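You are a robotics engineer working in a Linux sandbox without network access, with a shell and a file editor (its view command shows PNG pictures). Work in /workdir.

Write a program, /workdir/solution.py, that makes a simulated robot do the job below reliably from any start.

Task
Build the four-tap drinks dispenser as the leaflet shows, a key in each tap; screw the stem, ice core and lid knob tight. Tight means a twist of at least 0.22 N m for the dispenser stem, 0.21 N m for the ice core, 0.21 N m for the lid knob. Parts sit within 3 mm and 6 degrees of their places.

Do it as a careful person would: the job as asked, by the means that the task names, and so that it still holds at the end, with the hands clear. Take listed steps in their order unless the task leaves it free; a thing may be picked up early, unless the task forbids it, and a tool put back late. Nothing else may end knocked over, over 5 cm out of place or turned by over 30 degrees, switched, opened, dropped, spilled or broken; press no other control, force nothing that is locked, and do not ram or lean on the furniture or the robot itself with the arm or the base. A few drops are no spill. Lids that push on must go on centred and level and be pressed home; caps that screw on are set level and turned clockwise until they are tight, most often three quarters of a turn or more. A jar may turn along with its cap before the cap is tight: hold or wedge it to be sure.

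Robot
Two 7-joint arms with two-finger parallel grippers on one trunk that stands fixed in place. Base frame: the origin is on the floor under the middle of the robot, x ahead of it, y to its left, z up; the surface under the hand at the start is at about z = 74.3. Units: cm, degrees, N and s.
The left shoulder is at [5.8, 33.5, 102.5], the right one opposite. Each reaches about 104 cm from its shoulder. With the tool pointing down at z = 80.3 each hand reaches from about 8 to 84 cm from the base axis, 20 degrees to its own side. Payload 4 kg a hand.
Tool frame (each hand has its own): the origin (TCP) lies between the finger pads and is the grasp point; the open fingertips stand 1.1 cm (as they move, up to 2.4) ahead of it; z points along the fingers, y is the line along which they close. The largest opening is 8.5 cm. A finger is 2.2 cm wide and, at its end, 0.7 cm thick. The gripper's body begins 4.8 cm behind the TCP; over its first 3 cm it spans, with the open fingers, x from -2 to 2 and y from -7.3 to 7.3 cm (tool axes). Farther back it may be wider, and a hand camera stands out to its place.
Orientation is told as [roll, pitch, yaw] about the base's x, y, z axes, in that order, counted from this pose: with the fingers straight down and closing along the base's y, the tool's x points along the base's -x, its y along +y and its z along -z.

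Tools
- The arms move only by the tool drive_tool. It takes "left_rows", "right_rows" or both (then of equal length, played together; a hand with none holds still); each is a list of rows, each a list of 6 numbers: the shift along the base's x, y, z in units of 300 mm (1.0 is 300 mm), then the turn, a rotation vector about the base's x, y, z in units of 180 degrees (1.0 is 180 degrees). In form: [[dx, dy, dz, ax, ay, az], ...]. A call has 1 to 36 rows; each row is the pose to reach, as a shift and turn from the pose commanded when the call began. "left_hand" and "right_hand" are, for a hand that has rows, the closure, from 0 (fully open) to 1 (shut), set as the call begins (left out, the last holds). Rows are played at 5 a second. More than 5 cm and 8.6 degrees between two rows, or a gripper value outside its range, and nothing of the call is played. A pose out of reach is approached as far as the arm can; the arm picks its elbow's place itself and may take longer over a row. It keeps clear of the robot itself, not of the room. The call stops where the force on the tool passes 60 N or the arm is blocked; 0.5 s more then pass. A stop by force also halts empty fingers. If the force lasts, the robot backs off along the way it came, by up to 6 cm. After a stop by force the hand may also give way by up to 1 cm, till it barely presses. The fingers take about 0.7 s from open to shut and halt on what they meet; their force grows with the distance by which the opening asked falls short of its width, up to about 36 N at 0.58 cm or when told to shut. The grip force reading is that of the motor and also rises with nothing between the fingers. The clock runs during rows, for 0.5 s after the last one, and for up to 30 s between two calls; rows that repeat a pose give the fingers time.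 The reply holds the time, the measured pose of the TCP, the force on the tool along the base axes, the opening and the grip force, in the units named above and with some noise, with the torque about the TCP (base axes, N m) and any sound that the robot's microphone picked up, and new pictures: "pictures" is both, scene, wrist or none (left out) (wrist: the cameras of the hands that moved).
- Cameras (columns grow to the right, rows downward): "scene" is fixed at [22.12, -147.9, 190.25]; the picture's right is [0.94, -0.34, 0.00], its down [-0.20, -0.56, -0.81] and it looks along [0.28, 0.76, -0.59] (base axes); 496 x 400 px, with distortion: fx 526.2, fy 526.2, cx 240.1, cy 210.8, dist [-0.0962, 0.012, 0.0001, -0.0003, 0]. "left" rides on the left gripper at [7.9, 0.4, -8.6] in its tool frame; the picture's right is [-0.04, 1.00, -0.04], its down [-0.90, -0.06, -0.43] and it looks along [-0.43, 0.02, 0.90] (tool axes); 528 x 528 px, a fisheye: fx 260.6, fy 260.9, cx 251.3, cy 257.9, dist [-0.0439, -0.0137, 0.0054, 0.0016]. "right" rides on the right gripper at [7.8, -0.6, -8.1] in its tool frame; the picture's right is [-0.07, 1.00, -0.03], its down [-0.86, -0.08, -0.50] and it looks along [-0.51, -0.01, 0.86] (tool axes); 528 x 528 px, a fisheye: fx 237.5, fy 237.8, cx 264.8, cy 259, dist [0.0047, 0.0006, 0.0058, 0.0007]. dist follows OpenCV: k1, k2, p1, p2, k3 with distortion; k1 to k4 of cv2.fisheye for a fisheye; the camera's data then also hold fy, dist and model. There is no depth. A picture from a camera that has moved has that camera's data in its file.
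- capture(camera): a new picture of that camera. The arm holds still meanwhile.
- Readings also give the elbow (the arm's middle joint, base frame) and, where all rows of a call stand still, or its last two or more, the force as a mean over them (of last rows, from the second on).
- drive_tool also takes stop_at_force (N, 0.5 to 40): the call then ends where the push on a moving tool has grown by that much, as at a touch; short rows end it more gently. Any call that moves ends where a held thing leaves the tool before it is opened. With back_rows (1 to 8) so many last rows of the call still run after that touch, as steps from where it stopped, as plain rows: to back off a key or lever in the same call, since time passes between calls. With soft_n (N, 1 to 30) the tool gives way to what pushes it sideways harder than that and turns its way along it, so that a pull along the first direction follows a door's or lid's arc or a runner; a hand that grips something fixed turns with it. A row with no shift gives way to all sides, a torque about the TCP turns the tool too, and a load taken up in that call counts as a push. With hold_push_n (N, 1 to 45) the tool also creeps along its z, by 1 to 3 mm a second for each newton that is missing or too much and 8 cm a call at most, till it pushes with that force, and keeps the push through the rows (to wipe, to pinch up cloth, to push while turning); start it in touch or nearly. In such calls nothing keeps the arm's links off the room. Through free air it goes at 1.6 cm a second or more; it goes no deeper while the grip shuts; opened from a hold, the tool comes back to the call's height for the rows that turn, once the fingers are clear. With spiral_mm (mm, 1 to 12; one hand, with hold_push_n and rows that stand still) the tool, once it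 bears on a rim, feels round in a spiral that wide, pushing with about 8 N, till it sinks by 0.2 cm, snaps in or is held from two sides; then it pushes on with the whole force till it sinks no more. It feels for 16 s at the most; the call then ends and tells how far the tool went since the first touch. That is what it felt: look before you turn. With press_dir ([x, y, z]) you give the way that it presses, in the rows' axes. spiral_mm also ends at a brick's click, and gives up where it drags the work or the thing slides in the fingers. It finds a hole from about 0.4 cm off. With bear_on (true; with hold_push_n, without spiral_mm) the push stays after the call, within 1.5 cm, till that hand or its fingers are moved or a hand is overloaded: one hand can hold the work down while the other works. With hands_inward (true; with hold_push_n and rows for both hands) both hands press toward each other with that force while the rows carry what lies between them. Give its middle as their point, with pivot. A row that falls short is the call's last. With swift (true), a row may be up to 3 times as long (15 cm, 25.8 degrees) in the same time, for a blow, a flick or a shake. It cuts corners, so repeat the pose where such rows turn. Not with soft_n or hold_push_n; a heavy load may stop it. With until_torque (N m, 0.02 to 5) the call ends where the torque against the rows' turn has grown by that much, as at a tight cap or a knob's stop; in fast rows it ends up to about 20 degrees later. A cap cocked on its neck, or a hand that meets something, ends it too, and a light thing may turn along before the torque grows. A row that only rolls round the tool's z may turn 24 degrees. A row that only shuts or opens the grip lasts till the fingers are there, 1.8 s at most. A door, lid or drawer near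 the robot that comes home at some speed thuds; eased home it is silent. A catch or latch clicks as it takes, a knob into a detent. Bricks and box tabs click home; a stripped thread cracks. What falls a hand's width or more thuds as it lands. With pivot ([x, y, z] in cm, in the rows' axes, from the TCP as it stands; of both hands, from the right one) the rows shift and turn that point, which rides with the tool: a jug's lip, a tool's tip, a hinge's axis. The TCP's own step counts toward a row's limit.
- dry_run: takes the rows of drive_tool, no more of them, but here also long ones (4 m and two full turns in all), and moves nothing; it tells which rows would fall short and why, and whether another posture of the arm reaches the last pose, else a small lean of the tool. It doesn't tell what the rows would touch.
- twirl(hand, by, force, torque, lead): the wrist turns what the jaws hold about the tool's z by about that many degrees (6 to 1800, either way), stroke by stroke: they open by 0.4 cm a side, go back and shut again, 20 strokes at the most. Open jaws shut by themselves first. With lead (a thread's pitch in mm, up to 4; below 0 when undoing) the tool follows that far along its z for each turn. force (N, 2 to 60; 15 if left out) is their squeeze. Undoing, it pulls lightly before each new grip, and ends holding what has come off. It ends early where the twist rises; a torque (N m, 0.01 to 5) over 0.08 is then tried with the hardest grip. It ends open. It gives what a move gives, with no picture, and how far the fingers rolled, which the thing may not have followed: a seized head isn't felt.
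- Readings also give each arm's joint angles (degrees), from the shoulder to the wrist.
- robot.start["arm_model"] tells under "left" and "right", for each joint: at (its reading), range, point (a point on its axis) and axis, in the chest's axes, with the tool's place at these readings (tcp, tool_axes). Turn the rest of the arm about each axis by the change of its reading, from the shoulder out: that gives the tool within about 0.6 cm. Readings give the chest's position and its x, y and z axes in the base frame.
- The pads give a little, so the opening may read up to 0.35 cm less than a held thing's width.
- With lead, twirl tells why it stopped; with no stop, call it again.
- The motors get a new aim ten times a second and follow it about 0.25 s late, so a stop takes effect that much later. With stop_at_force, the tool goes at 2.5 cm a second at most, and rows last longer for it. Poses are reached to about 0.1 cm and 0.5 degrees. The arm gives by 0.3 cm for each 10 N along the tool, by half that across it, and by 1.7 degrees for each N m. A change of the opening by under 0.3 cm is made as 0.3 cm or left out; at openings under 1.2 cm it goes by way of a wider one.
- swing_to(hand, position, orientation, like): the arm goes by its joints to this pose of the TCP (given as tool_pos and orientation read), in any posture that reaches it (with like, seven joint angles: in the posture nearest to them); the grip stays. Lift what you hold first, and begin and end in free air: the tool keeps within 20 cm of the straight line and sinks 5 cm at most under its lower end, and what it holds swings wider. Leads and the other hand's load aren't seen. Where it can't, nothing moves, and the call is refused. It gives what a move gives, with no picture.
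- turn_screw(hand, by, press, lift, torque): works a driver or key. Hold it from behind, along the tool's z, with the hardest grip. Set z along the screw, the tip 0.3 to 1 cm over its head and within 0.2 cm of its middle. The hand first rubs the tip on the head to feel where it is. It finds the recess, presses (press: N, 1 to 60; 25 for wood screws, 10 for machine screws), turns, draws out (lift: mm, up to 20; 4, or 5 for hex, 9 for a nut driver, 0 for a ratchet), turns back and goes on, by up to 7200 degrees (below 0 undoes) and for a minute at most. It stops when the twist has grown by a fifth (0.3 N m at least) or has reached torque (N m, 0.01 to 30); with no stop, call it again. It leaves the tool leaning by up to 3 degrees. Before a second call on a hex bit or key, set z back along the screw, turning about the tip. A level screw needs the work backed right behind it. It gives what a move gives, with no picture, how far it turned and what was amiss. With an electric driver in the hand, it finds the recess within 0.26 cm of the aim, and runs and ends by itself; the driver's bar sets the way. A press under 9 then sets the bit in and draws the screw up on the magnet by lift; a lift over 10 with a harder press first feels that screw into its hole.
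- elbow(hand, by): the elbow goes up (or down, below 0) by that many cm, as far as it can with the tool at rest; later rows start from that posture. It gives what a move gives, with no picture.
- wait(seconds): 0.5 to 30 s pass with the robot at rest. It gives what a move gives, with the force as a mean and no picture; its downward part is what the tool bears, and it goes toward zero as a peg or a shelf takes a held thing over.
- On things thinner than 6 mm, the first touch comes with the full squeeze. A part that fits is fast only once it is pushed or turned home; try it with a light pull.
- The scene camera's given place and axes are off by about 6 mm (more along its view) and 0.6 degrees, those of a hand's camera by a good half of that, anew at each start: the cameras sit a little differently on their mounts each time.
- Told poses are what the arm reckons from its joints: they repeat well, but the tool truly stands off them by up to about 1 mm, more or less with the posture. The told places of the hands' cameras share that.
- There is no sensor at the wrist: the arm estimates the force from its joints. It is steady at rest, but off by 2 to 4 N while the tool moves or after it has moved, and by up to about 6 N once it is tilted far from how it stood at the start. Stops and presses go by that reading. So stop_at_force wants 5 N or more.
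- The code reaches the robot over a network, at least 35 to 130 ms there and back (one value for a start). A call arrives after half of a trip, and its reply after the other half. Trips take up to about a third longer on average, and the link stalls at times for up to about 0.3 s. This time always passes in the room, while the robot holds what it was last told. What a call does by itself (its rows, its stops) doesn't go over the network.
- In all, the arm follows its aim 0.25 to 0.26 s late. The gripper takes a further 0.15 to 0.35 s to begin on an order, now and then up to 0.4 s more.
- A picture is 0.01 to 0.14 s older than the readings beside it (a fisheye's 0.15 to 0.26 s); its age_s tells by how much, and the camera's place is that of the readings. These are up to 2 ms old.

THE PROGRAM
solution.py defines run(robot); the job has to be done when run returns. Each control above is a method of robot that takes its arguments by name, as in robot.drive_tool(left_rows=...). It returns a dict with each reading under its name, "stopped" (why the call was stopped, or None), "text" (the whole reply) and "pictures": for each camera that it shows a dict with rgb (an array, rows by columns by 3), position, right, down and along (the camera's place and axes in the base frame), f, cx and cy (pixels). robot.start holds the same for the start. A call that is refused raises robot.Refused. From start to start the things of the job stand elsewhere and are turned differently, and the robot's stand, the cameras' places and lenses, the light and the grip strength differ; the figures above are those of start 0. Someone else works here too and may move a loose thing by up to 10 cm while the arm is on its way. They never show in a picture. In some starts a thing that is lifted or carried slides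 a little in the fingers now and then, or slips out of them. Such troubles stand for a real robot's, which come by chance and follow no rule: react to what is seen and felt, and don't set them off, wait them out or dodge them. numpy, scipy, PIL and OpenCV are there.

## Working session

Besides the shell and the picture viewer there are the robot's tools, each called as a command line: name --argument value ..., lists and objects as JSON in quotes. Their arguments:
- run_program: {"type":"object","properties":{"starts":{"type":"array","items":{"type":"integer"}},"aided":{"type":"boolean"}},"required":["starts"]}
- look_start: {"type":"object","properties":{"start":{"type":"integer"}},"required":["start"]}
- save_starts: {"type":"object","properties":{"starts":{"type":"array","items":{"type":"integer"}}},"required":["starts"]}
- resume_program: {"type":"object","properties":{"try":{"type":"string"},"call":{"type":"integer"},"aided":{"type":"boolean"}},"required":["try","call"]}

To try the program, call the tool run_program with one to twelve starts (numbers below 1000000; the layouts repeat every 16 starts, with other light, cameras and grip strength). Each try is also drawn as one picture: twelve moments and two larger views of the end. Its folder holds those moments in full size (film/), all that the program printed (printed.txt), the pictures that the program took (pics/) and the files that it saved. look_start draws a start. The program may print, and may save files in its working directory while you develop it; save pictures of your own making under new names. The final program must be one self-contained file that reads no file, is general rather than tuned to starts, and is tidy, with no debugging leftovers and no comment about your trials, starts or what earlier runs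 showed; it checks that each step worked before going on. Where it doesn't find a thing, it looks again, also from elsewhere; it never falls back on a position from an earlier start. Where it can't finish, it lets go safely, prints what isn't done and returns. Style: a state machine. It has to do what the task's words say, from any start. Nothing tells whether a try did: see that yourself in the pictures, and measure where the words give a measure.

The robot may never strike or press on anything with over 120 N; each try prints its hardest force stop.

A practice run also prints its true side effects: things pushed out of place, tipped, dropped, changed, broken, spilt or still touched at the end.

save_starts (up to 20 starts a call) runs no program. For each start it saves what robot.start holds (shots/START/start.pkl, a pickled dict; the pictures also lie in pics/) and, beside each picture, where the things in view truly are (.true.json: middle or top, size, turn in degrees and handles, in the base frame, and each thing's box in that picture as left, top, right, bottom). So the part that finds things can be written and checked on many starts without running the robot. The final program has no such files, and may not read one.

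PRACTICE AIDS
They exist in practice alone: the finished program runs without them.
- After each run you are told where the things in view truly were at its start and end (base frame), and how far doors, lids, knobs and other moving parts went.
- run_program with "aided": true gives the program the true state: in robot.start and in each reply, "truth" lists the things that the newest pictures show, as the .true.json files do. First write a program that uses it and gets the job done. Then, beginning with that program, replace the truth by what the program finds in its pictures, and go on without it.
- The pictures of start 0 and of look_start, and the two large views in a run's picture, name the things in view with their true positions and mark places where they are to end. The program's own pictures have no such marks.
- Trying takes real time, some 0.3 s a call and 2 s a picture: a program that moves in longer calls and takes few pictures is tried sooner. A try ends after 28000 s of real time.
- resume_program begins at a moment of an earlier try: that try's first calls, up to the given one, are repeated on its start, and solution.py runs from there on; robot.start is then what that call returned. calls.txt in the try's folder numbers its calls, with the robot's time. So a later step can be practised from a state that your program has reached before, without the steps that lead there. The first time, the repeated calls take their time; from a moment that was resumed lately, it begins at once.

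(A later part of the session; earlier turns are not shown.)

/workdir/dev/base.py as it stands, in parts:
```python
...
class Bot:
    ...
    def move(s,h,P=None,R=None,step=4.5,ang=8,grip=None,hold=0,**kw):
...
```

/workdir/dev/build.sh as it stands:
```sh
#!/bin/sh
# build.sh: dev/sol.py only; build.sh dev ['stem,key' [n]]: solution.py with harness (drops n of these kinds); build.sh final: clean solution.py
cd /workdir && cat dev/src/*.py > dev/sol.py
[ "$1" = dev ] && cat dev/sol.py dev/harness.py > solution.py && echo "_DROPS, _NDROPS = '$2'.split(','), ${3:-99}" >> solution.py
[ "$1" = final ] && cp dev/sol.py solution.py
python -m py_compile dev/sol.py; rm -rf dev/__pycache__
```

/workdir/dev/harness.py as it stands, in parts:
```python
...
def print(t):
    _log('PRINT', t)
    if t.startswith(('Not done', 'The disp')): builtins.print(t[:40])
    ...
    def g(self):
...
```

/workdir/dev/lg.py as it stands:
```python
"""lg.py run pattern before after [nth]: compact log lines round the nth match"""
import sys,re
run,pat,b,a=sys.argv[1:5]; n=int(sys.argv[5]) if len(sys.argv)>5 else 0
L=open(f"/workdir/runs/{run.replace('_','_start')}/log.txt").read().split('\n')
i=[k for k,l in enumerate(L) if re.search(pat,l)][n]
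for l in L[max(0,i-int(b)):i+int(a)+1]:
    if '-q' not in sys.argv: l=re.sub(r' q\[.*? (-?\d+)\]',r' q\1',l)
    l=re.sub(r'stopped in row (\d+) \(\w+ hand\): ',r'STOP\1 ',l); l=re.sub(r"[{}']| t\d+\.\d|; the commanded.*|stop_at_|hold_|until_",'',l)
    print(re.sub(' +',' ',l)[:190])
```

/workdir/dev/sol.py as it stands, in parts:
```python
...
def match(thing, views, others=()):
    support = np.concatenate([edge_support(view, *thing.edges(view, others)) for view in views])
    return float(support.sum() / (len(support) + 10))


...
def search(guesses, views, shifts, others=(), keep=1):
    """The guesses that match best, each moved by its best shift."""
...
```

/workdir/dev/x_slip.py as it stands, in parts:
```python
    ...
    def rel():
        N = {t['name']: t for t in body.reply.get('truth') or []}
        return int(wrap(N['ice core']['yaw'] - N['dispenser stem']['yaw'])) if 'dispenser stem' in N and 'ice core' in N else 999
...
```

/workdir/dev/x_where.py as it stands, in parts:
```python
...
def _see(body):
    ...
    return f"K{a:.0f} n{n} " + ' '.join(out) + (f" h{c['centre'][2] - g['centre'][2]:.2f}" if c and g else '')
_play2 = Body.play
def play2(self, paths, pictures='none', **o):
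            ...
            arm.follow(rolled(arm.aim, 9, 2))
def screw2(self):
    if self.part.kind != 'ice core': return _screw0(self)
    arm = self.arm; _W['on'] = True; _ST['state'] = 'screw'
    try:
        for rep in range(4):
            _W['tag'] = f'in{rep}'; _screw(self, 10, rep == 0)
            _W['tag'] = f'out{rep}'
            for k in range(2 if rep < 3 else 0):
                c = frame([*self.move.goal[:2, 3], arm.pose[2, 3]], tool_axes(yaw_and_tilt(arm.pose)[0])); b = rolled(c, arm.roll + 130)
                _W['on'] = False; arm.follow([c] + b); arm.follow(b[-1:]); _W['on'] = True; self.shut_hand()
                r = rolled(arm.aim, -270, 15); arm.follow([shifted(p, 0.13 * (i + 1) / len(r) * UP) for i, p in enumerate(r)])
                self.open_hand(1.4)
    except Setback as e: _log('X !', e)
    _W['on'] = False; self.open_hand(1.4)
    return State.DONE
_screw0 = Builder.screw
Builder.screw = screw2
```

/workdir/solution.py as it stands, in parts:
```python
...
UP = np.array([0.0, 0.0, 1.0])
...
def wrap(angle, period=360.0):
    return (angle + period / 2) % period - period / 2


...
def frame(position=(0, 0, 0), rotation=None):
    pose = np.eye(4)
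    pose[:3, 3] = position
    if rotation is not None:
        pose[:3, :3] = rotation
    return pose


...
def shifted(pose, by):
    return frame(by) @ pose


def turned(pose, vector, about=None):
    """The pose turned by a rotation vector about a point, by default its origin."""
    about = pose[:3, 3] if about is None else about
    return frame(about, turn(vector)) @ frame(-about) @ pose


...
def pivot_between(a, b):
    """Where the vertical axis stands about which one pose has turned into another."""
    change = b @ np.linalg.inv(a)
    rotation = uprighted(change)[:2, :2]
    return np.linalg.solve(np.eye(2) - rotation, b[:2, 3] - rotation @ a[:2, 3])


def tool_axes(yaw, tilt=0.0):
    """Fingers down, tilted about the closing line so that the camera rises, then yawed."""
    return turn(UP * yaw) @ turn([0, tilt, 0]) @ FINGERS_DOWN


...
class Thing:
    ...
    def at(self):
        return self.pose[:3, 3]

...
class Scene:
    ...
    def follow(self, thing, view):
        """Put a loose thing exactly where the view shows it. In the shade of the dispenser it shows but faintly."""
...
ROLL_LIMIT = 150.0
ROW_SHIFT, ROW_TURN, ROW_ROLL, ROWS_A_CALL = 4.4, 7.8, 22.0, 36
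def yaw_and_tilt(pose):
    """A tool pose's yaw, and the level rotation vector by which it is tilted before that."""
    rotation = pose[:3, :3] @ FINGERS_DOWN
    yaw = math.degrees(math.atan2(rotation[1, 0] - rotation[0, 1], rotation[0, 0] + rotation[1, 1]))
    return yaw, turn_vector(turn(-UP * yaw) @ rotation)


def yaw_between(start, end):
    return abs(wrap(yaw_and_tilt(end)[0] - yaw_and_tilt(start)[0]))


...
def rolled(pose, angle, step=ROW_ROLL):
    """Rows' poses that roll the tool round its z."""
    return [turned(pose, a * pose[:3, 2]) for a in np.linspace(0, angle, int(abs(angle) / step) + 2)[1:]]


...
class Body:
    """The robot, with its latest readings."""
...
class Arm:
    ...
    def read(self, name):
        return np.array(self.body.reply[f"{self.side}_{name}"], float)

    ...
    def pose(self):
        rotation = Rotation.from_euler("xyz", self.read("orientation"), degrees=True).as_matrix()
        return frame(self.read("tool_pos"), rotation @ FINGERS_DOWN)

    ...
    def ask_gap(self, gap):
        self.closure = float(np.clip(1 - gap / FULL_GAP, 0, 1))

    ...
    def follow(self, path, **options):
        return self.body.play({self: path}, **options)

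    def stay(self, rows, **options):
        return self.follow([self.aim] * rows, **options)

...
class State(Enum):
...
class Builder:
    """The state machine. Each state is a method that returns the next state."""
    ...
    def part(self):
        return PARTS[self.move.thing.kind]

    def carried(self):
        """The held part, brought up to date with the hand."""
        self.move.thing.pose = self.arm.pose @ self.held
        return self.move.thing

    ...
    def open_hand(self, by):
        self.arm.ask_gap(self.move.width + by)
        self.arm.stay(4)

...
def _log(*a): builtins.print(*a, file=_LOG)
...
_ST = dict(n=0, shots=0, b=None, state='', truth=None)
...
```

```bash
cd /workdir/dev; cat > t_s.py <<'EOF'
import glob,re,sys
for d in sorted(glob.glob(f'/workdir/runs/{sys.argv[1]}_*')):
    L=[l.strip() for l in open(d+'/log.txt') if l.startswith('X')]
    out=[]
    for l in L:
        m=re.match(r'X (\w+) T(\S+) f(\S+) g(\S+) rel(\S+) K(\d+) n(\d)',l)
        if not m: out.append('['+l[2:50]+']'); continue
        p=re.search(r' p(-?\d+)/(\S+)',l)
        s=f"{m[1].replace('proof','p')[:3] if not m[1].startswith('proof') else 'p'}:{m[2].replace('0.','.')}" + (f"r{m[5]}" if m[1]!='back' else '')
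        if m[1]=='back': s='|'
        if int(m[6])>7: s+=f"*K{m[6]}"
        if p and (abs(int(p[1]))>3 or float(p[2])>2.5): s+=f"(p{p[1]}/{p[2]})"
        out.append(s)
    print(d[-7:],len(L),' '.join(out)[:1500]); print()
EOF
python t_s.py 053
```

```text
start34 87 fir:.05r-79 fir:-.07r12 fir:-.10r102 fir:-.02r-168 fir:-.09r53 fir:.14r52 fir:.13r50 fir:.25r50 | L15:.13r50 p:.37r49 | L30:.13r50 p:.34r49 | H:.26r45(p-8/3.0) p:.43r45 | L15:.16r52 p:.41r51 | L30:.18r52 p:.46r53 | H:.34r45(p-16/3.0) p:.47r45 | L15:.20r52 p:.13r52 | L30:.17r52 p:.30r51 |*K50 H:.26r45 p:.48r46 | L15:.08r53 p:.40r51 | L30:.24r53 p:.34r52 |*K9 H:.33r46 p:.33r46 | L15:.00r53 p:.52r48 |*K44 L30:.24r53*K92(p-18/8.1) p:.32r50 |(p10/8.1) H:.12r55(p-102/20.2) p:-.02r56(p22/21.6) [! it slipped out of the fingers] |(p83/32.6) [! it slipped out of the fingers] |(p87/11.4) [! it slipped out of the fingers] |*K10(p66/8.6) [! it slipped out of the fingers] |(p4/30.5) L30:.16r44(p-88/72.6) p:-.05r44(p-37/37.5) |(p110/21.9) [! it slipped out of the fingers] [! it slipped out of the fingers] [! it slipped out of the fingers] |(p177/17.5) [! it slipped out of the fingers] [! it slipped out of the fingers] |*K11(p-95/22.0) L30:.02r60(p-27/6.4) p:-.19r60(p23/21.6) [! it slipped out of the fingers] |*K71(p93/43.8) L15:.17r46*K42(p-100/49.1) p:.02r46(p24/23.8) |(p20/13.0) [! it slipped out of the fingers] [! it slipped out of the fingers] |*K28(p29/6.3) [! it slipped out of the fingers] |(p73/18.4) [! it slipped out of the fingers] |(p59/14.6) H:-.15r128(p-63/47.8) p:-.18r127(p10/9.9)

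start40 107 fir:-.03r17 fir:-.03r108 fir:.09r-162 fir:.07r-72 fir:.17r48*K10 fir:-.07r-5 fir:.17r-7 fir:.27r-7 | L15:.09r-7 p:.38r-8 | L30:.13r-6 p:.35r-9 | H:.46r-13 p:.29r-13 | L15:.10r-6 p:.57r-8 | L30:.15r-5*K60 p:.46r-7 | H:.61r-13 p:.31r-13 | L15:.16r-5 p:.41r-6 | L30:.25r-6 p:.39r-7 | H:.39r-13 p:.56r-13 | L15:.08r-6 p:.41r-7 | L30:.24r-5*K23 p:.09r-6 | H:.26r-13 p:.43r-14 | L15:-.10r-6 p:.29r-6 | L30:.24r-5 p:.14r-5 | H:.36r-14 p:.49r-13 | L15:.43r-6 p:.51r-7 | L30:.12r-4 p:.35r-5 | H:.29r-13 p:.49r-13 | L15:.29r-5 p:.34r-5 | L30:.30r-5 p:.27r-5 | H:.20r-14 p:.24r-13 | L15:-.07r-5 p:.14r-5 | L30:.06r-5 p:.25r-5 | H:.14r-13 p:.27r-13 | L15:.25r-7*K31 p:.29r-8 | L30:.30r-6 p:.54r-6 | H:.11r-14 p:.42r-15 | L15:.13r-6 p:.41r-6 | L30:.42r-6 p:.36r-6 | H:.24r-13 p:.25r-14 | L15:.09r-7 p:.57r-11 | L30:.39r-6 p:.30r-6 | H:.02r-15 p:.66r-15

start65 88 fir:.03r132 fir:.04r-138 fir:-.03r-47 fir:.19r45 fir:.25r34 | L15:.12r34 p:.46r33 | L30:.12r33 p:.54r33 | H:.47r24(p-38/6.4) p:.69r24 |(p24/9.4) [! it slipped out of the fingers] [! it slipped out of the fingers] [! it slipped out of the fingers] |(p-65/39.1) [! it slipped out of the fingers] |*K24(p-36/42.5) L30:.16r27(p-33/26.3) p:.14r28*K8(p-4/6.0) |*K17(p5/17.1) H:.11r26(p50/80.0) p:.30r25(p-6/5.1) |*K15(p105/89.5) [! it slipped out of the fingers] |*K15(p68/70.2) [! it slipped out of the fingers] |*K20(p-5/61.0) H:.56r25*K16(p-162/92.0) p:-.41r26 |*K19(p91/81.4) [! it slipped out of the fingers] |*K18(p71/79.8) L30:-.03r30*K17(p-99/73.8) p:.32r29(p-3/3.2) |*K15(p94/99.2) H:.87r26(p176/156.2) p:.31r26(p-5/5.0) |(p88/77.2) [! it slipped out of the fingers] |(p67/75.0) [! it slipped out of the fingers] |*K11(p21/33.5) H:.04r27(p-171/77.5) p:.05r27(p-3/4.1) |*K10(p126/131.5) L15:.05r29*K9(p-98/80.2) p:.36r30(p11/12.0) |*K38(p9/14.1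) [! it slipped out of the fingers] |*K10(p67/71.6) H:.33r28(p-143/105.7) p:.44r28(p21/22.1) |*K19(p104/81.0) [! it slipped out of the fingers] |*K19(p18/53.3) [! it slipped out of the fingers] |(p67/28.5) H:-.11r28*K9(p176/127.5) p:.19r27(p-5/3.6) |*K11(p112/96.8) L15:-.01r29*K8(p-64/76.4) p:-.27r28(p5/7.6) |*K13(p118/125.2) L30:.03r29*K12(p-132/141.4) p:-.10r29(p4/5.4) |*K8(p107/117.1) H:.56r28*K15(p-135/95.3) p:.76r28*K12(p-17/15.0) |(p93/84.6) L15:-.08r28*K8(p-71/79.1) p:.15r29(p7/7.2) |(p94/101.6) [! it slipped out of the fingers] |(p26/52.5) 

start68 83 fir:.03r-45 fir:.06r45 fir:-.02r134 fir:-.04r-135 fir:.02r-6 fir:.10r-8 fir:.15r-9 fir:.19r-10 fir:.12r-11 | L15:-.01r-11 p:.41r-11 | L30:.23r-11 p:.49r-12 | H:.48r-13 p:.49r-14 | L15:.23r-7 p:.52r-8 | L30:.15r-8 p:.46r-8 |*K24 H:.42r-14 p:.67r-14 | L15:-.05r-6 p:.50r-9 |*K16 L30:.05r-7 p:.71r-11 | H:.51r-14*K29(p-36/14.0) p:.61r-14 |(p71/21.8) [! it slipped out of the fingers] [! it slipped out of the fingers] |(p0/6.7) [! it slipped out of the fingers] |(p-19/19.9) L15:.16r-16(p-41/35.4) p:-.15r-16(p10/9.8) |(p6/12.7) L30:.15r5(p-39/21.6) p:.14r5(p-4/5.4) | H:.08r-2(p-25/18.6) p:-.12r-2(p-4/4.1) |(p19/13.6) L15:-.02r-1(p-75/32.6) p:.22r-1*K12(p6/5.7) |(p95/79.6) L30:-.10r1*K10(p-111/122.1) p:.03r1(p-7/7.3) |(p106/103.8) H:.45r5(p-142/87.9) p:.15r5(p-5/4.1) |(p94/83.2) [! it slipped out of the fingers] [! it slipped out of the fingers] [! it slipped out of the fingers] |(p57/97.2) L15:-.11r55*K25(p-69/44.0) p:.27r107*K53(p-101/112.1) |(p33/64.9) [! it slipped out of the fingers] |(p130/103.8) H:.32r98*K12(p159/176.3) p:.02r94 |*K10(p113/123.7) L15:.83r126*K9(p-170/179.2) p:-.05r117(p22/22.2) |(p80/96.1) [! drive_tool was refused: row 1 steps farther th] [! drive_tool was refused: row 1 steps farther th] [! drive_tool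 was refused: row 1 steps farther th] [! drive_tool was refused: row 1 steps farther th] [! drive_tool was refused: row 1 steps farther th] [! drive_tool was refused: row 1 steps farther th] [! drive_tool was refused: row 1 steps farther th] [! drive_tool was ref

start73 8 fir:.03r28 fir:.06r118 fir:-.05r-153 fir:-.02r-63 fir:.18r27 fir:-.03r10 fir:.14r7 [! it slipped out of the fingers]

start79 96 fir:.01r-157 fir:-.04r-67 fir:-.02r23 fir:-.04r114 fir:.17r22 fir:.20r22 fir:.01r20 fir:.18r20 fir:.16r19 | L15:-.06r18 p:.27r18 | L30:.18r18 p:.29r18 | H:.36r17(p-14/6.4) p:.31r17 [! it slipped out of the fingers] |(p30/18.0) L30:.01r29(p-106/13.0) p:.11r46 | H:.29r24(p-91/11.3) p:.27r25 |(p26/17.1) L15:-.05r84(p-91/37.7) p:-.03r84(p6/7.1) [! it slipped out of the fingers] |*K12(p8/12.5) [! it slipped out of the fingers] |(p3/6.3) L15:.10r126(p-111/72.0) p:.01r-164*K10 |(p115/81.3) L30:.09r62*K56(p-29/49.0) p:.10r57(p12/11.2) |(p12/12.0) H:-.01r35(p-17/17.0) p:.01r55 | L15:.10r30(p-69/20.0) p:.03r30(p21/19.6) [! it slipped out of the fingers] |(p76/57.8) H:-.07r48(p-90/39.1) p:.01r47(p11/10.0) |(p87/31.3) L15:.20r56(p-55/48.5) p:.10r74*K25(p15/15.5) |(p0/4.1) L30:.11r31(p-55/41.0) p:.17r37*K12(p3/4.0) |*K16(p19/18.0) H:-.01r40(p-7/19.7) p:.14r40(p9/9.1) |(p28/10.4) L15:.11r53(p-39/24.2) [! it slipped out of the fingers] |*K26(p-5/16.8) L30:.09r55 p:-.05r118*K27(p16/14.9) |(p-6/5.8) H:.01r37*K29(p-8/8.9) p:.03r38(p13/13.6) |(p50/34.1) L15:.03r74(p-88/51.5) p:-.05r77(p15/14.3) [! it slipped out of the fingers] |(p1/15.1) H:.09r29(p-23/22.4) p:.03r29 |(p87/14.6) L15:.04r38(p-80/41.4) p:.09r38(p23/22.4) |(p5/4.1) L30:.22r27*K12(p-21/10.3) p:.35r26 | H:.27r18(p-22/7.0) p:.36r18 | [! it slipped out of the fingers] |(p59/13.0) L30:.18r42(p-81/38.8) p:.08r40(p12/11.7) |*K10(p-8/9.1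) H:.00r27(p-78/45.2) p:.05r27(p21/21.1) |*K19(p120/30.0) [! it slipped out of the fingers] |(p63/21.2)
```

```bash
cd /workdir/dev; python - <<'EOF'
s=open('x_where.py').read()
head=s[:s.index('_play2 = Body.play')]
open('x_fast.py','w').write(head+'''
def screw2(self):
    if self.part.kind != 'ice core': return _screw0(self)
    arm, body, w = self.arm, self.body, self.move.width; _ST['state'] = 'screw'; P = dict(pictures='scene')
    S = dict(axis=(self.move.goal[:2, 3] + self.carried().at[:2]) / 2, back=True); self.held, start = None, arm.pose
    def N(): return {t['name']: t for t in body.reply.get('truth') or []}
    def rel(): n = N(); return int(wrap(n['ice core']['yaw'] - n['dispenser stem']['yaw'])) if 'dispenser stem' in n and 'ice core' in n else 999
    def where(): n = N(); return np.mean([n[k]['centre'][:2] for k in ('ice core', 'dispenser stem') if k in n], axis=0)
    def led(angle, step=23.9):
        r = rolled(arm.aim, angle, step); return [shifted(p, -0.175 * angle / 360 * (i + 1) / len(r) * UP) for i, p in enumerate(r)]
    def regrip(gap, roll, z=None):
        c = frame([*S['axis'], z or arm.pose[2, 3]], tool_axes(yaw_and_tilt(arm.pose)[0])); b = rolled(c, arm.roll - roll)
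        arm.follow([c] + b); arm.follow(b[-1:]); arm.ask_gap(gap); arm.stay(6)
    def proof(pic):
        if arm.closure < 1: arm.ask_gap(0); arm.stay(3)
        arm.follow(rolled(arm.aim, 6, 2.1)); T = arm.read('ft_torque')[2]; arm.ask_gap(w + 1.4); arm.stay(4, **(P if pic else {}))
        return T - arm.read('ft_torque')[2]
    def stroke(name):
        if name == 'B' and S['back']:
            try: return arm.follow(led(260), until_torque=0.3, back_rows=1)
            except Slipped: raise
            except Setback as e: _log('X !', e); S['back'] = False
        if name == 'P': return arm.follow(rolled(arm.aim, 260, 23.9), until_torque=0.3, hold_push_n=5)
        return arm.follow(led(260), until_torque=0.25 if name == 'B' else 0.3)
    def procedure(name, first=False):
        proofs, notes = 0, []
        for k in range(12):
            if proofs: regrip(0, arm.roll + 15)
            else:
                regrip({'L': w - 0.3, 'B': 0 if S['back'] else w - 0.18}.get(name, 0), 140); s, q = arm.pose, arm.roll
                notes.append(f"{'!' if stroke(name) else ''}{q - arm.roll:.0f}")
                if first and yaw_between(s, arm.pose) > 70: S['axis'] = pivot_between(s, arm.pose)
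            T = proof(proofs); notes.append(f'{T:.2f}'[1:] if T >= 0 else '0')
            proofs = proofs + 1 if T > 0.25 else 0
            if proofs == 2: break
        if not body.reply.get('pictures'): arm.stay(1, **P)
        _log(f"X {name} {','.join(notes)} rel{rel()} {_see(body)}")
    try:
        arm.stay(1, **P); _see(body)
        arm.follow([turned(arm.aim, -a * UP, np.r_[S['axis'], 0]) for a in np.arange(0, np.clip(arm.roll + ROLL_LIMIT, 40, 150), ROW_TURN)], hold_push_n=5)
        if yaw_between(start, arm.pose) > 70: S['axis'] = pivot_between(start, arm.pose)
        self.open_hand(1.4); procedure('H', True)
        z, off = arm.pose[2, 3], S['axis'] - where()
        for rep in range(9):
            for name in 'HLPB':
                try:
                    if np.linalg.norm(S['axis'] - where() - off) > 0.13: S['axis'] = where() + off
                    regrip(0, 30, z); arm.follow(led(-110)); arm.ask_gap(w + 1.4); arm.stay(4, **P); _log(f'X back - rel{rel()} {_see(body)}')
                    if np.linalg.norm(S['axis'] - where() - off) > 0.13: S['axis'] = where() + off
                    procedure(name)
                except Setback as e: _log('X !', name, e); arm.ask_gap(w + 1.4); arm.stay(4, **P); _see(body)
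    except Setback as e: _log('X !', e)
    self.open_hand(1.4)
    return State.DONE
_screw0 = Builder.screw
Builder.screw = screw2
''')
EOF
cat > t_f.py <<'EOF'
import glob,re,sys,collections
C=collections.defaultdict(lambda:[0,0,0,0,0])
for d in sorted(glob.glob(f'/workdir/runs/{sys.argv[1]}_*')):
    out=[]
    for l in (l.strip() for l in open(d+'/log.txt') if l.startswith('X')):
        m=re.match(r'X (\w+) (\S+) rel(\S+) K(\d+) n(\d)',l)
        if not m: out.append('['+l[2:90]+']'); continue
        p=re.search(r' p(-?\d+)/(\S+)',l); j=int(m[4])>7; mv=bool(p and (abs(int(p[1]))>3 or float(p[2])>2.5))
        c=C[m[1]]; c[0]+=1; c[1]+=j; c[2]+=mv; c[3]+=m[2].count(',')+1; c[4]+=m[2].count(',')>2
        out.append(('|' if m[1]=='back' else f"{m[1]}{m[2]}r{m[3]}")+(f"*K{m[4]}n{m[5]}" if j else '')+(f"(p{p[1]}/{p[2]})" if mv else ''))
    print(d[-7:],''.join(out)[:int(sys.argv[2]) if len(sys.argv)>2 else 500])
print('n,jolts,moved,notes,long',dict(C))
EOF
./build.sh dev; cat x_fast.py >> ../solution.py; python -m py_compile ../solution.py
```

```text
(no output)
```

run_program --starts '[79,73,68,65,40,34]' --aided true

```text
start 79: the program ran to its end; ended at 1717 s after 919 calls; force stops 0; side effects: none; picture: runs/054_start79/film.png
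truly, at the start (base frame, cm): dispenser foot middle [64.4, -30.3, 76.7], turned -118.0 degrees; drip pan middle [75.1, -7.9, 74.8], turned -101.0 degrees; drip grid middle [67.4, -50.3, 75.2], turned -111.0 degrees; tap ring middle [66.3, 7.5, 75.8], turned -68.0 degrees; tap key middle [46.7, -39.5, 76.2], turned 32.0 degrees; tap key middle [45.9, -43.6, 76.2], turned -111.0 degrees; tap key middle [45.2, -47.7, 76.2], turned 3.0 degrees; tap key middle [44.5, -51.8, 76.2], turned -22.0 degrees; rubber seal middle [56.6, -14.7, 75.4], turned 68.0 degrees; glass globe middle [85.3, 9.9, 78.0], turned -73.0 degrees; strainer ring middle [49.8, -62.5, 74.8], turned -134.0 degrees; dispenser lid middle [64.2, -67.3, 75.9], turned -115.0 degrees; dispenser stem middle [56.6, -5.1, 79.7], turned -117.0 degrees; ice core middle [51.4, -53.3, 79.9], turned -110.0 degrees; lid knob middle [59.1, -41.0, 75.6], turned -83.0 degrees; key block middle [45.6, -45.6, 74.9], turned -100.0 degrees
truly, at the end (base frame, cm): drip pan middle [64.7, -28.7, 76.3], turned -103.0 degrees; drip grid middle [64.6, -28.6, 76.9], turned -77.0 degrees; tap ring middle [64.6, -28.7, 85.2], turned -130.0 degrees; tap key middle [59.6, -24.4, 87.0], turned 48.0 degrees; tap key middle [69.7, -33.0, 87.0], turned -123.0 degrees; tap key middle [58.2, -38.2, 74.8], turned 179.0 degrees; tap key middle [68.9, -23.7, 87.0], turned -34.0 degrees; rubber seal middle [64.6, -28.6, 87.2], turned 21.0 degrees; glass globe middle [64.6, -28.7, 91.3], turned -125.0 degrees; strainer ring middle [49.8, -62.5, 74.8], turned -134.0 degrees; dispenser lid middle [64.2, -67.3, 75.9], turned -115.0 degrees; dispenser stem middle [64.6, -28.7, 83.6], turned -59.0 degrees; ice core middle [64.6, -28.7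, 93.6], turned -42.0 degrees; lid knob middle [59.3, -41.4, 75.6], turned -85.0 degrees; seal rest middle [56.9, -14.7, 74.6], turned -120.0 degrees; key block middle [45.6, -45.6, 74.9], turned -100.0 degrees

start 73: the program ran to its end; ended at 1732 s after 924 calls; force stops 0; side effects: none; picture: runs/054_start73/film.png
truly, at the start (base frame, cm): dispenser foot middle [74.4, -22.0, 77.3], turned -91.0 degrees; drip pan middle [82.2, 2.7, 75.2], turned -69.0 degrees; drip grid middle [71.3, -60.8, 75.6], turned -101.0 degrees; tap ring middle [67.9, 13.9, 76.3], turned -52.0 degrees; tap key middle [51.1, -31.7, 76.7], turned 82.0 degrees; tap key middle [50.2, -36.1, 76.7], turned 3.0 degrees; tap key middle [49.2, -40.5, 76.7], turned -153.0 degrees; tap key middle [48.3, -44.8, 76.7], turned 175.0 degrees; rubber seal middle [60.2, -15.6, 75.8], turned 65.0 degrees; glass globe middle [84.9, 23.0, 78.7], turned -84.0 degrees; strainer ring middle [55.7, -57.4, 75.2], turned -145.0 degrees; dispenser lid middle [68.8, -40.9, 76.4], turned -108.0 degrees; dispenser stem middle [65.3, -1.1, 80.4], turned -108.0 degrees; ice core middle [55.1, -48.7, 80.6], turned -94.0 degrees; lid knob middle [50.7, -26.0, 76.0], turned -57.0 degrees; seal rest middle [60.2, -15.3, 75.0], turned -102.0 degrees
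truly, at the end (base frame, cm): drip pan middle [65.0, -29.0, 76.8], turned -88.0 degrees; drip grid middle [65.1, -28.9, 77.5], turned -80.0 degrees; tap ring middle [65.0, -29.0, 86.3], turned -133.0 degrees; tap key middle [71.0, -26.3, 78.2], turned 39.0 degrees; tap key middle [54.0, -34.2, 75.3], turned 135.0 degrees; tap key middle [57.5, -18.5, 75.2], turned -119.0 degrees; tap key middle [69.9, -23.8, 88.3], turned 136.0 degrees; rubber seal middle [65.0, -29.0, 88.4], turned 1.0 degrees; glass globe middle [65.0, -29.0, 92.9], turned -161.0 degrees; strainer ring middle [55.7, -57.4, 75.2], turned -145.0 degrees; dispenser lid middle [76.7, -46.0, 76.4], turned -112.0 degrees; dispenser stem middle [65.0, -29.0, 84.7], turned 84.0 degrees; ice core middle [65.0, -29.0, 95.3], turned 95.0 degrees; lid knob middle [50.7, -26.0, 76.0], turned -57.0 degrees; seal rest middle [60.3, -14.8, 75.0], turned -103.0 degrees; key block middle [49.7, -38.3, 75.3], turned -102.0 degrees

start 68: the program ran to its end; ended at 1668 s after 868 calls; force stops 0; side effects: none; picture: runs/054_start68/film.png
truly, at the start (base frame, cm): dispenser foot middle [74.2, -16.2, 77.3], turned -76.0 degrees; drip pan middle [87.4, 4.6, 75.3], turned -88.0 degrees; drip grid middle [66.7, 21.2, 75.7], turned -94.0 degrees; tap ring middle [74.4, -32.5, 76.4], turned -57.0 degrees; tap key middle [53.9, -22.1, 76.8], turned 174.0 degrees; tap key middle [54.4, -26.5, 76.8], turned -87.0 degrees; tap key middle [54.9, -30.9, 76.8], turned 76.0 degrees; tap key middle [55.5, -35.3, 76.8], turned -109.0 degrees; rubber seal middle [55.8, -0.1, 75.8], turned 50.0 degrees; glass globe middle [90.6, 26.2, 78.7], turned -91.0 degrees; strainer ring middle [63.1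, -48.1, 75.3], turned -85.0 degrees; dispenser lid middle [77.9, -47.6, 76.4], turned -72.0 degrees; dispenser stem middle [63.7, -0.4, 80.5], turned -100.0 degrees; ice core middle [63.4, -37.9, 80.7], turned -94.0 degrees; lid knob middle [61.1, -25.4, 76.1], turned -43.0 degrees; key block middle [54.7, -28.7, 75.4], turned -83.0 degrees
truly, at the end (base frame, cm): dispenser foot middle [54.0, -62.0, 77.3], turned -93.0 degrees; drip pan middle [54.0, -62.0, 76.9], turned -105.0 degrees; drip grid middle [54.0, -62.1, 77.6], turned -152.0 degrees; tap ring middle [54.0, -62.0, 86.4], turned -92.0 degrees; tap key middle [46.8, -61.7, 88.3], turned 93.0 degrees; tap key middle [61.1, -62.3, 88.3], turned 71.0 degrees; tap key middle [53.7, -69.2, 88.3], turned 16.0 degrees; tap key middle [54.3, -54.8, 88.3], turned -171.0 degrees; rubber seal middle [53.9, -62.0, 88.5], turned -26.0 degrees; glass globe middle [54.0, -62.0, 92.9], turned 160.0 degrees; strainer ring middle [63.1, -48.1, 75.3], turned -85.0 degrees; dispenser lid middle [77.9, -47.6, 76.4], turned -72.0 degrees; dispenser stem middle [54.0, -62.0, 84.7], turned 133.0 degrees; ice core middle [54.0, -62.0, 95.4], turned 100.0 degrees; lid knob middle [61.1, -25.4, 76.1], turned -43.0 degrees; key block middle [54.7, -28.7, 75.4], turned -83.0 degrees

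start 65: the program ran to its end; ended at 1744 s after 942 calls; force stops 0; side effects: none; picture: runs/054_start65/film.png
truly, at the start (base frame, cm): dispenser foot middle [67.6, -15.4, 77.2], turned -114.0 degrees; drip pan middle [80.2, 8.4, 75.1], turned -107.0 degrees; drip grid middle [77.3, -29.6, 75.5], turned -92.0 degrees; tap ring middle [63.2, 21.5, 76.2], turned -39.0 degrees; tap key middle [55.8, -26.4, 76.6], turned -33.0 degrees; tap key middle [56.5, -30.8, 76.6], turned -75.0 degrees; tap key middle [57.3, -35.2, 76.6], turned -147.0 degrees; tap key middle [58.1, -39.6, 76.6], turned 35.0 degrees; rubber seal middle [53.6, -0.9, 75.7], turned -86.0 degrees; glass globe middle [88.5, 25.6, 78.6], turned -67.0 degrees; strainer ring middle [60.9, -54.1, 75.1], turned -74.0 degrees; dispenser lid middle [77.5, -51.6, 76.3], turned -92.0 degrees; dispenser stem middle [64.3, 4.9, 80.3], turned -93.0 degrees; ice core middle [67.2, -41.3, 80.5], turned -65.0 degrees; lid knob middle [63.6, -29.5, 75.9], turned -88.0 degrees; key block middle [56.9, -33.0, 75.2], turned -80.0 degrees
truly, at the end (base frame, cm): drip pan middle [61.1, -13.1, 76.7], turned -160.0 degrees; drip grid middle [61.2, -13.0, 77.4], turned -84.0 degrees; tap ring middle [61.2, -13.1, 86.2], turned -58.0 degrees; tap key middle [55.2, -16.9, 88.2], turned -26.0 degrees; tap key middle [67.3, -9.3, 88.2], turned -50.0 degrees; tap key middle [65.0, -19.1, 88.2], turned -153.0 degrees; tap key middle [57.4, -7.1, 88.2], turned 25.0 degrees; rubber seal middle [61.2, -13.1, 88.3], turned -139.0 degrees; glass globe middle [61.2, -13.1, 92.8], turned -152.0 degrees; strainer ring middle [60.9, -54.1, 75.1], turned -74.0 degrees; dispenser lid middle [77.5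, -51.6, 76.3], turned -92.0 degrees; dispenser stem middle [61.2, -13.1, 84.6], turned 24.0 degrees; ice core middle [61.2, -13.1, 95.3], turned 49.0 degrees; lid knob middle [63.6, -29.5, 75.9], turned -88.0 degrees; seal rest middle [54.2, -0.7, 74.9], turned -91.0 degrees; key block middle [56.9, -33.0, 75.2], turned -80.0 degrees

start 40: the program ran to its end; ended at 2124 s after 1076 calls; force stops 0; side effects: none; picture: runs/054_start40/film.png
truly, at the start (base frame, cm): dispenser foot middle [67.3, 0.7, 76.0], turned -98.0 degrees; drip pan middle [89.7, 20.7, 74.0], turned -83.0 degrees; drip grid middle [85.1, -16.3, 74.4], turned -54.0 degrees; tap ring middle [87.5, -34.6, 75.1], turned -16.0 degrees; tap key middle [60.5, -10.9, 75.5], turned -159.0 degrees; tap key middle [61.2, -15.2, 75.5], turned -59.0 degrees; tap key middle [61.9, -19.6, 75.5], turned 23.0 degrees; tap key middle [62.6, -23.9, 75.5], turned -173.0 degrees; rubber seal middle [54.9, 14.7, 74.6], turned 91.0 degrees; glass globe middle [75.0, 43.8, 77.4], turned -77.0 degrees; strainer ring middle [73.6, -38.6, 74.0], turned -77.0 degrees; dispenser lid middle [58.1, 33.9, 75.1], turned -52.0 degrees; dispenser stem middle [59.5, 22.3, 79.2], turned -86.0 degrees; ice core middle [69.2, -23.6, 79.3], turned -96.0 degrees; lid knob middle [67.6, -11.3, 74.8], turned -75.0 degrees; key block middle [61.6, -17.4, 74.1], turned -81.0 degrees
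truly, at the end (base frame, cm): drip pan middle [56.8, 1.8, 75.6], turned -165.0 degrees; drip grid middle [56.9, 1.9, 76.3], turned -37.0 degrees; tap ring middle [56.9, 1.8, 85.0], turned -25.0 degrees; tap key middle [59.5, 0.2, 77.0], turned -23.0 degrees; tap key middle [63.3, -1.1, 86.9], turned -104.0 degrees; tap key middle [49.5, -0.8, 76.8], turned -87.0 degrees; tap key middle [57.7, 6.5, 77.0], turned 54.0 degrees; rubber seal middle [56.9, 1.8, 87.1], turned 23.0 degrees; glass globe middle [56.9, 1.8, 91.5], turned -169.0 degrees; strainer ring middle [73.6, -38.6, 74.0], turned -77.0 degrees; dispenser lid middle [58.1, 33.9, 75.1], turned -52.0 degrees; dispenser stem middle [56.9, 1.8, 83.4], turned 61.0 degrees; ice core middle [56.9, 1.8, 93.9], turned 56.0 degrees; lid knob middle [67.6, -11.3, 74.8], turned -75.0 degrees; seal rest middle [55.0, 14.5, 73.8], turned -97.0 degrees; key block middle [61.6, -17.4, 74.1], turned -81.0 degrees

start 34: the program ran to its end; ended at 1925 s after 991 calls; force stops 0; side effects: none; picture: runs/054_start34/film.png
truly, at the start (base frame, cm): dispenser foot middle [70.6, -26.4, 76.7], turned -80.0 degrees; drip pan middle [83.8, -6.2, 74.8], turned -98.0 degrees; drip grid middle [70.2, -45.9, 75.1], turned -101.0 degrees; tap ring middle [72.3, 6.8, 75.8], turned -49.0 degrees; tap key middle [53.8, -40.1, 76.2], turned 64.0 degrees; tap key middle [53.0, -44.2, 76.2], turned 19.0 degrees; tap key middle [52.2, -48.3, 76.2], turned -17.0 degrees; tap key middle [51.4, -52.4, 76.2], turned -10.0 degrees; rubber seal middle [54.9, -15.7, 75.3], turned 103.0 degrees; glass globe middle [86.3, 10.3, 78.0], turned -87.0 degrees; strainer ring middle [57.9, -65.6, 74.8], turned -94.0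 degrees; dispenser lid middle [72.0, -67.2, 75.8], turned -126.0 degrees; dispenser stem middle [68.1, -11.0, 79.7], turned -121.0 degrees; ice core middle [57.1, -48.7, 79.9], turned -76.0 degrees; lid knob middle [50.8, -32.0, 75.5], turned -114.0 degrees; key block middle [52.6, -46.2, 74.9], turned -101.0 degrees
truly, at the end (base frame, cm): drip pan middle [65.8, -26.7, 76.2], turned -134.0 degrees; drip grid middle [65.7, -26.7, 76.9], turned -119.0 degrees; tap ring middle [65.7, -26.7, 85.2], turned -156.0 degrees; tap key middle [68.4, -32.9, 87.1], turned -21.0 degrees; tap key middle [63.0, -20.5, 87.1], turned 1.0 degrees; tap key middle [59.9, -41.0, 74.8], turned -177.0 degrees; tap key middle [71.9, -24.0, 87.1], turned -147.0 degrees; rubber seal middle [65.7, -26.7, 87.2], turned 28.0 degrees; glass globe middle [65.7, -26.7, 91.4], turned -168.0 degrees; strainer ring middle [57.9, -65.6, 74.8], turned -94.0 degrees; dispenser lid middle [72.0, -67.2, 75.8], turned -126.0 degrees; dispenser stem middle [65.7, -26.7, 83.7], turned -160.0 degrees; ice core middle [65.7, -26.7, 93.8], turned -111.0 degrees; lid knob middle [50.8, -32.0, 75.5], turned -114.0 degrees; seal rest middle [55.0, -16.0, 74.5], turned -84.0 degrees; key block middle [52.6, -46.3, 74.9], turned -101.0 degrees
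```

```bash
cd /workdir/dev; python t_f.py 054 640
```

```text
start34 H215,0,217,0,214,0,!118,.40,.33r48|H!80,.36,.18,!1,.44,.57r45|L!91,.58,.52r49|*K43n4P!128,.18,!23,.28,.62r49*K55n4|[! drive_tool was refused: back_rows goes with stop_at_force, without extend_with, and is]B!72,.30,.30r50|H!87,.45,.53r46|L!80,.02,!28,.68,.50r49*K39n4|P!88,.51,.37r47|B!77,.40,.33r50|H!76,.51,.37r48|L!68,.28,.45r47*K32n4|P!93,.54,.32r49|B209,.29,.64r51|H!79,.12,!6,.51,.09,!3,.49,.57r45|L!57,0,!24,.63,.31r50*K28n3|P!96,.42,.07,!14,.52,.31r50|B!82,.40,.20,!128,.36,.45r50|H!82,.44,.41r46|L!71,.23,!16,.23,!4,.29,.37r50|*K23n3P!25,.04,!86,.04,!27,.42,.49r50|B!46,.01,!35,.48,.12,!6,.36,.40r49|H!75,.55,.32r46|L!185,.49,.31r52
start40 H223,.07,216,.10,219,.04,220,.02,!34,.16,!12,.71,.28r-12*K30n4|H!17,.54,.43r-7|L!82,.37,.23,!54,.29,.39r-7|P!82,.41,.45r-3|[! drive_tool was refused: back_rows goes with stop_at_force, without extend_with, and is]B!84,.53,.39r-10|H!88,.37,.30r-10|L!81,.51,.14,!8,.20,!47,.37,.45r-8|P!96,.42,.10,!15,.51,.68r-7|B!72,.46,.28r-4|H!85,.61,.39r-6|L218,0,!32,.55,.31r-4*K36n3|P!105,.58,.27r-10|B!52,.15,!79,.29,.29r0*K33n3|H!85,.35,.66r-5|L215,.43,.68r-6*K11n3|P!99,.48,.41r-9|B!71,.01,!183,.52,.37r-4*K8n2|H!80,.46,.59r-9|*K20n2L!100,0,216,.44,.56r-7*K16n2|P!105,.41,.58r-7|B213,.66,.52r-9*K16n2|H!70,0,!12,.24,!20,.53,.47r-8*K9n2|L!26,0,!44,.30
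start65 H208,.08,208,.00,215,.06,!16,.23,!13,.44,.75r31*K48n4|H!74,.68,.67r29|L!71,.75,.54r32|P!94,.30,.47r36*K105n4|[! drive_tool was refused: back_rows goes with stop_at_force, without extend_with, and is]B!89,.64,.47r31*K17n4|*K43n4H!80,.44,.60r33|L!88,.62,.48r33|P!97,.58,.52r32|B!68,.23,!20,.08,!7,.71,.69r29*K62n4|H!78,.30,.04,!13,.62,.57r31*K25n4|L!69,.35,.41r37|P!96,.45,.52r28*K23n4|B!58,.05,!11,.48,.45r28*K11n4|H!67,.31,.48r33|L!84,.23,!8,.51,.58r27|P!84,.41,.50r29|B!74,.21,!10,.44,.72r26|H!65,.45,.42r28|L!76,.31,.53r31|P!93,.32,.52r31|B!68,.24,!13,.44,.60r27|H!72,.63,.41r26|L!102,.49,.42r27|P!86,.23,!6,.61,.65r25|B!73,.20,!3,.20,!3,
start68 H!123,.00,199,.11,204,.10,200,.00,!47,.32,.46r-6|H!77,.48,.42r-14|L!62,.48,.38r-7|P!89,.11,!15,.36,.43r-6*K60n4|[! drive_tool was refused: back_rows goes with stop_at_force, without extend_with, and is]B!77,.40,.43r-33|H!68,.43,.60r-32|L!76,.60,.39r-33|P!88,.45,.61r-33|B!69,.25,!4,.52,.69r-33|H!66,.31,.47r-33|L!72,.55,.67r-32|P!84,.44,.49r-33|B!77,.53,.35r-33|H!71,.46,.60r-32|L!74,.57,.57r-33|P!82,.36,.50r-33|B!79,.53,.48r-33|H!75,.60,.63r-33|L!74,.63,.46r-33|P!85,.46,.45r-33|B!80,.53,.45r-33|H!69,.45,.64r-33|L!76,.53,.49r-33|P!93,.58,.35r-33|B!72,.41,.60r-33|H!74,.56,.68r-33|L!73,.58,.50r-33|P!78,.21,!8,.49,.57r-34|B!58,.25,!3,.36,
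start73 H208,.06,214,0,215,0,214,.01,!24,.29,.44r16|H!77,.49,.04,!14,.50,.32r14*K61n3|L!76,.40,.18,!6,.13,!20,.18,!7,.23,!3,.41,.47r15*K27n3|P!87,0,!44,.46,.38r17*K18n1|[! drive_tool was refused: back_rows goes with stop_at_force, without extend_with, and is]B!80,.54,.38r15|H!67,.37,.49r18|L!76,.54,.28r16|P!88,.45,.53r17|B!59,.12,!6,.52,.56r14|H!102,.36,.27r15*K14n1|L!93,.47,.39r13|P!90,.31,.43r15|B!73,.31,.41r14|H!76,.44,.66r10|L!73,.24,!8,.48,.25,!4,.44,.56r14|P!95,.35,.49r14|B!73,.29,.45r15|H!77,.54,.70r9|L!78,.44,.40r14|P!83,.27,.32r18|B!82,.27,.36r18|H!83,.48,.42r9|L!69,.18,!11,.46,.36r14|P!99,.43,.62r10|B!80,.41,.65r9|H!74,.35,.51r13|
start79 H204,.04,206,.01,208,.01,!77,.05,!11,.24,!19,.40,.27r21*K49n4|H!61,.32,.44r27|L!80,.37,.42r22|P!95,.36,.52r26|[! drive_tool was refused: back_rows goes with stop_at_force, without extend_with, and is]B!78,.29,.43r27|H!76,.10,!20,.31,.43r20*K101n3|(p21/5.8)L!8,.51,.38r20|P!82,.11,!13,.13,!19,.26,.47r24*K26n3|B!65,.32,.57r24*K12n3|H!67,.55,.36r23|L!68,.43,.28r25|P!99,.34,.45r21*K21n3|B!57,.14,!19,.41,.29r23|H!77,.01,!27,.48,.31r18*K58n3|L!78,.23,!4,.22,!10,.37,.26r24|P!93,.27,.39r21|B!72,.35,.48r16|H!66,.25,!2,.46,.35r17|L!77,.21,!16,.49,.30r19|P!84,.27,.35r22|B!65,.21,!4,.38,.47r17|H!68,.28,.40r22|L!77,.26,.41r22|P!93,.33,.43r21|B!67
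n,jolts,moved,notes,long {'H': [60, 10, 0, 263, 17], 'back': [216, 5, 1, 216, 0], 'L': [54, 8, 0, 228, 20], 'P': [54, 10, 1, 209, 11], 'B': [54, 10, 0, 231, 24]}
```

```bash
cd /workdir/dev; for d in ../runs/053_*; do echo "${d##*/} $(grep -E '^X (first|L15|H) ' $d/log.txt | awk '!s[$2]++ {print $2,$4,$5}' | tr '\n' '|')"; done; python lg.py 053_73 '^X !' 9 0 | cut -c1-150; python - <<'EOF'
import re,glob,collections
# gap read with the hardest grip on the core, less the modelled width
out=[]
for d in sorted(glob.glob('/workdir/runs/04[2347]_*')):
    t=open(d+'/log.txt').read(); s=float(re.search(r'SURVEY (\S+)',t)[1]); i=[m.start() for m in re.finditer(r'PLAN ice core.*seat',t)]
    if not i: continue
    m=re.search(r' ([lr]) \d+ \{.*until_torque.* g([\d.]+)/([\d.]+)',t[i[-1]:]); out.append(f"{m[1]}{float(m[2])-3.03*s:+.2f}/{float(m[3]):.0f}")
print(' '.join(out))
EOF
```

```text
053_start34 first f40 g-0.01|L15 f19 g-0.01|H f41 g-0.01|
053_start40 first f43 g0.01|L15 f20 g0.01|H f44 g0.01|
053_start65 first f45 g-0.04|L15 f18 g-0.00|H f45 g-0.00|
053_start68 first f37 g0.02|L15 f18 g0.02|H f37 g-0.03|
053_start73 first f35 g-0.02|
053_start79 first f34 g-0.03|L15 f19 g0.02|H f34 g-0.03|
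 c213 r 1 [65.12 -28.98 97.64] [0.2 0.1 -51.4] F[1.0 -0.2 -2.6] T[0.01 0.18 -0.05] g4.56/0.1 q100 
 c214 r 6 [65.13 -28.96 97.66] [0.1 0.1 -51.4] F[-0.3 0.0 -2.0] T[-0.03 -0.04 -0.09] g3.12/17.5 q100 
 c215 r 12 [65.23 -28.96 97.62] [-0.2 -0.6 38.6] F[2.0 -1.7 -0.2] T[0.11 -0.19 0.06] g3.17/19.9 q-121 
 c216 r 4 [65.14 -28.9 97.59] [0.3 -0.3 38.9] F[0.0 -0.6 -1.9] T[0.06 -0.08 -0.08] g4.6/0.1 q-121 
X first T0.14 f20 g0.03 rel7 K4 n4 p0/0.0 d0/0.0 s-1/0.0 r-2/0.0 e-2/0.0 g-2/0.0 c-4/0.0 h2.40
 c217 r 14 [65.11 -29.05 97.55] [0.1 0.2 -49.9] F[0.9 -0.1 -0.5] T[0.09 0.16 -0.18] g4.6/0.0 q101 
 c218 r 1 [65.16 -28.95 97.64] [0.0 0.2 -50.0] F[1.0 -0.2 0.1] T[0.06 0.1 -0.22] g4.6/0.2 q101 
 c219 r 6 [65.14 -29.0 97.64] [0.0 -0.1 -50.5] F[2.0 -0.4 0.0] T[0.11 0.3 -0.23] g3.17/20.9 q100 
 c220 r 12 [65.26 -28.94 97.52] [-0.3 0.0 -155.8] F[1.0 0.1 0.8] T[-0.15 0.04 -0.1] g3.17/6.7 q26 STOP5 the held thing left the tool
X ! it slipped out of the fingers
r-0.03/33 r-0.01/40 r-0.03/34 r-0.01/41 r-0.02/34 r+0.02/42 r-0.02/40 r-0.03/43 r-0.01/41 r-0.00/44 r-0.01/32 r-0.01/36 r+0.02/38 r-0.01/36 r-0.02/34 r-0.02/43 r+0.02/41 r+0.01/32 r-0.02/38 r+0.00/44 r-0.01/39 r-0.01/43 r-0.01/40 r-0.02/35 r+0.02/39 r-0.01/36 r-0.02/37 r-0.05/39 r+0.01/32 r-0.02/40 r-0.02/37 r-0.01/44 r-0.02/34 r-0.02/43 r+0.01/43 r-0.02/44
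```

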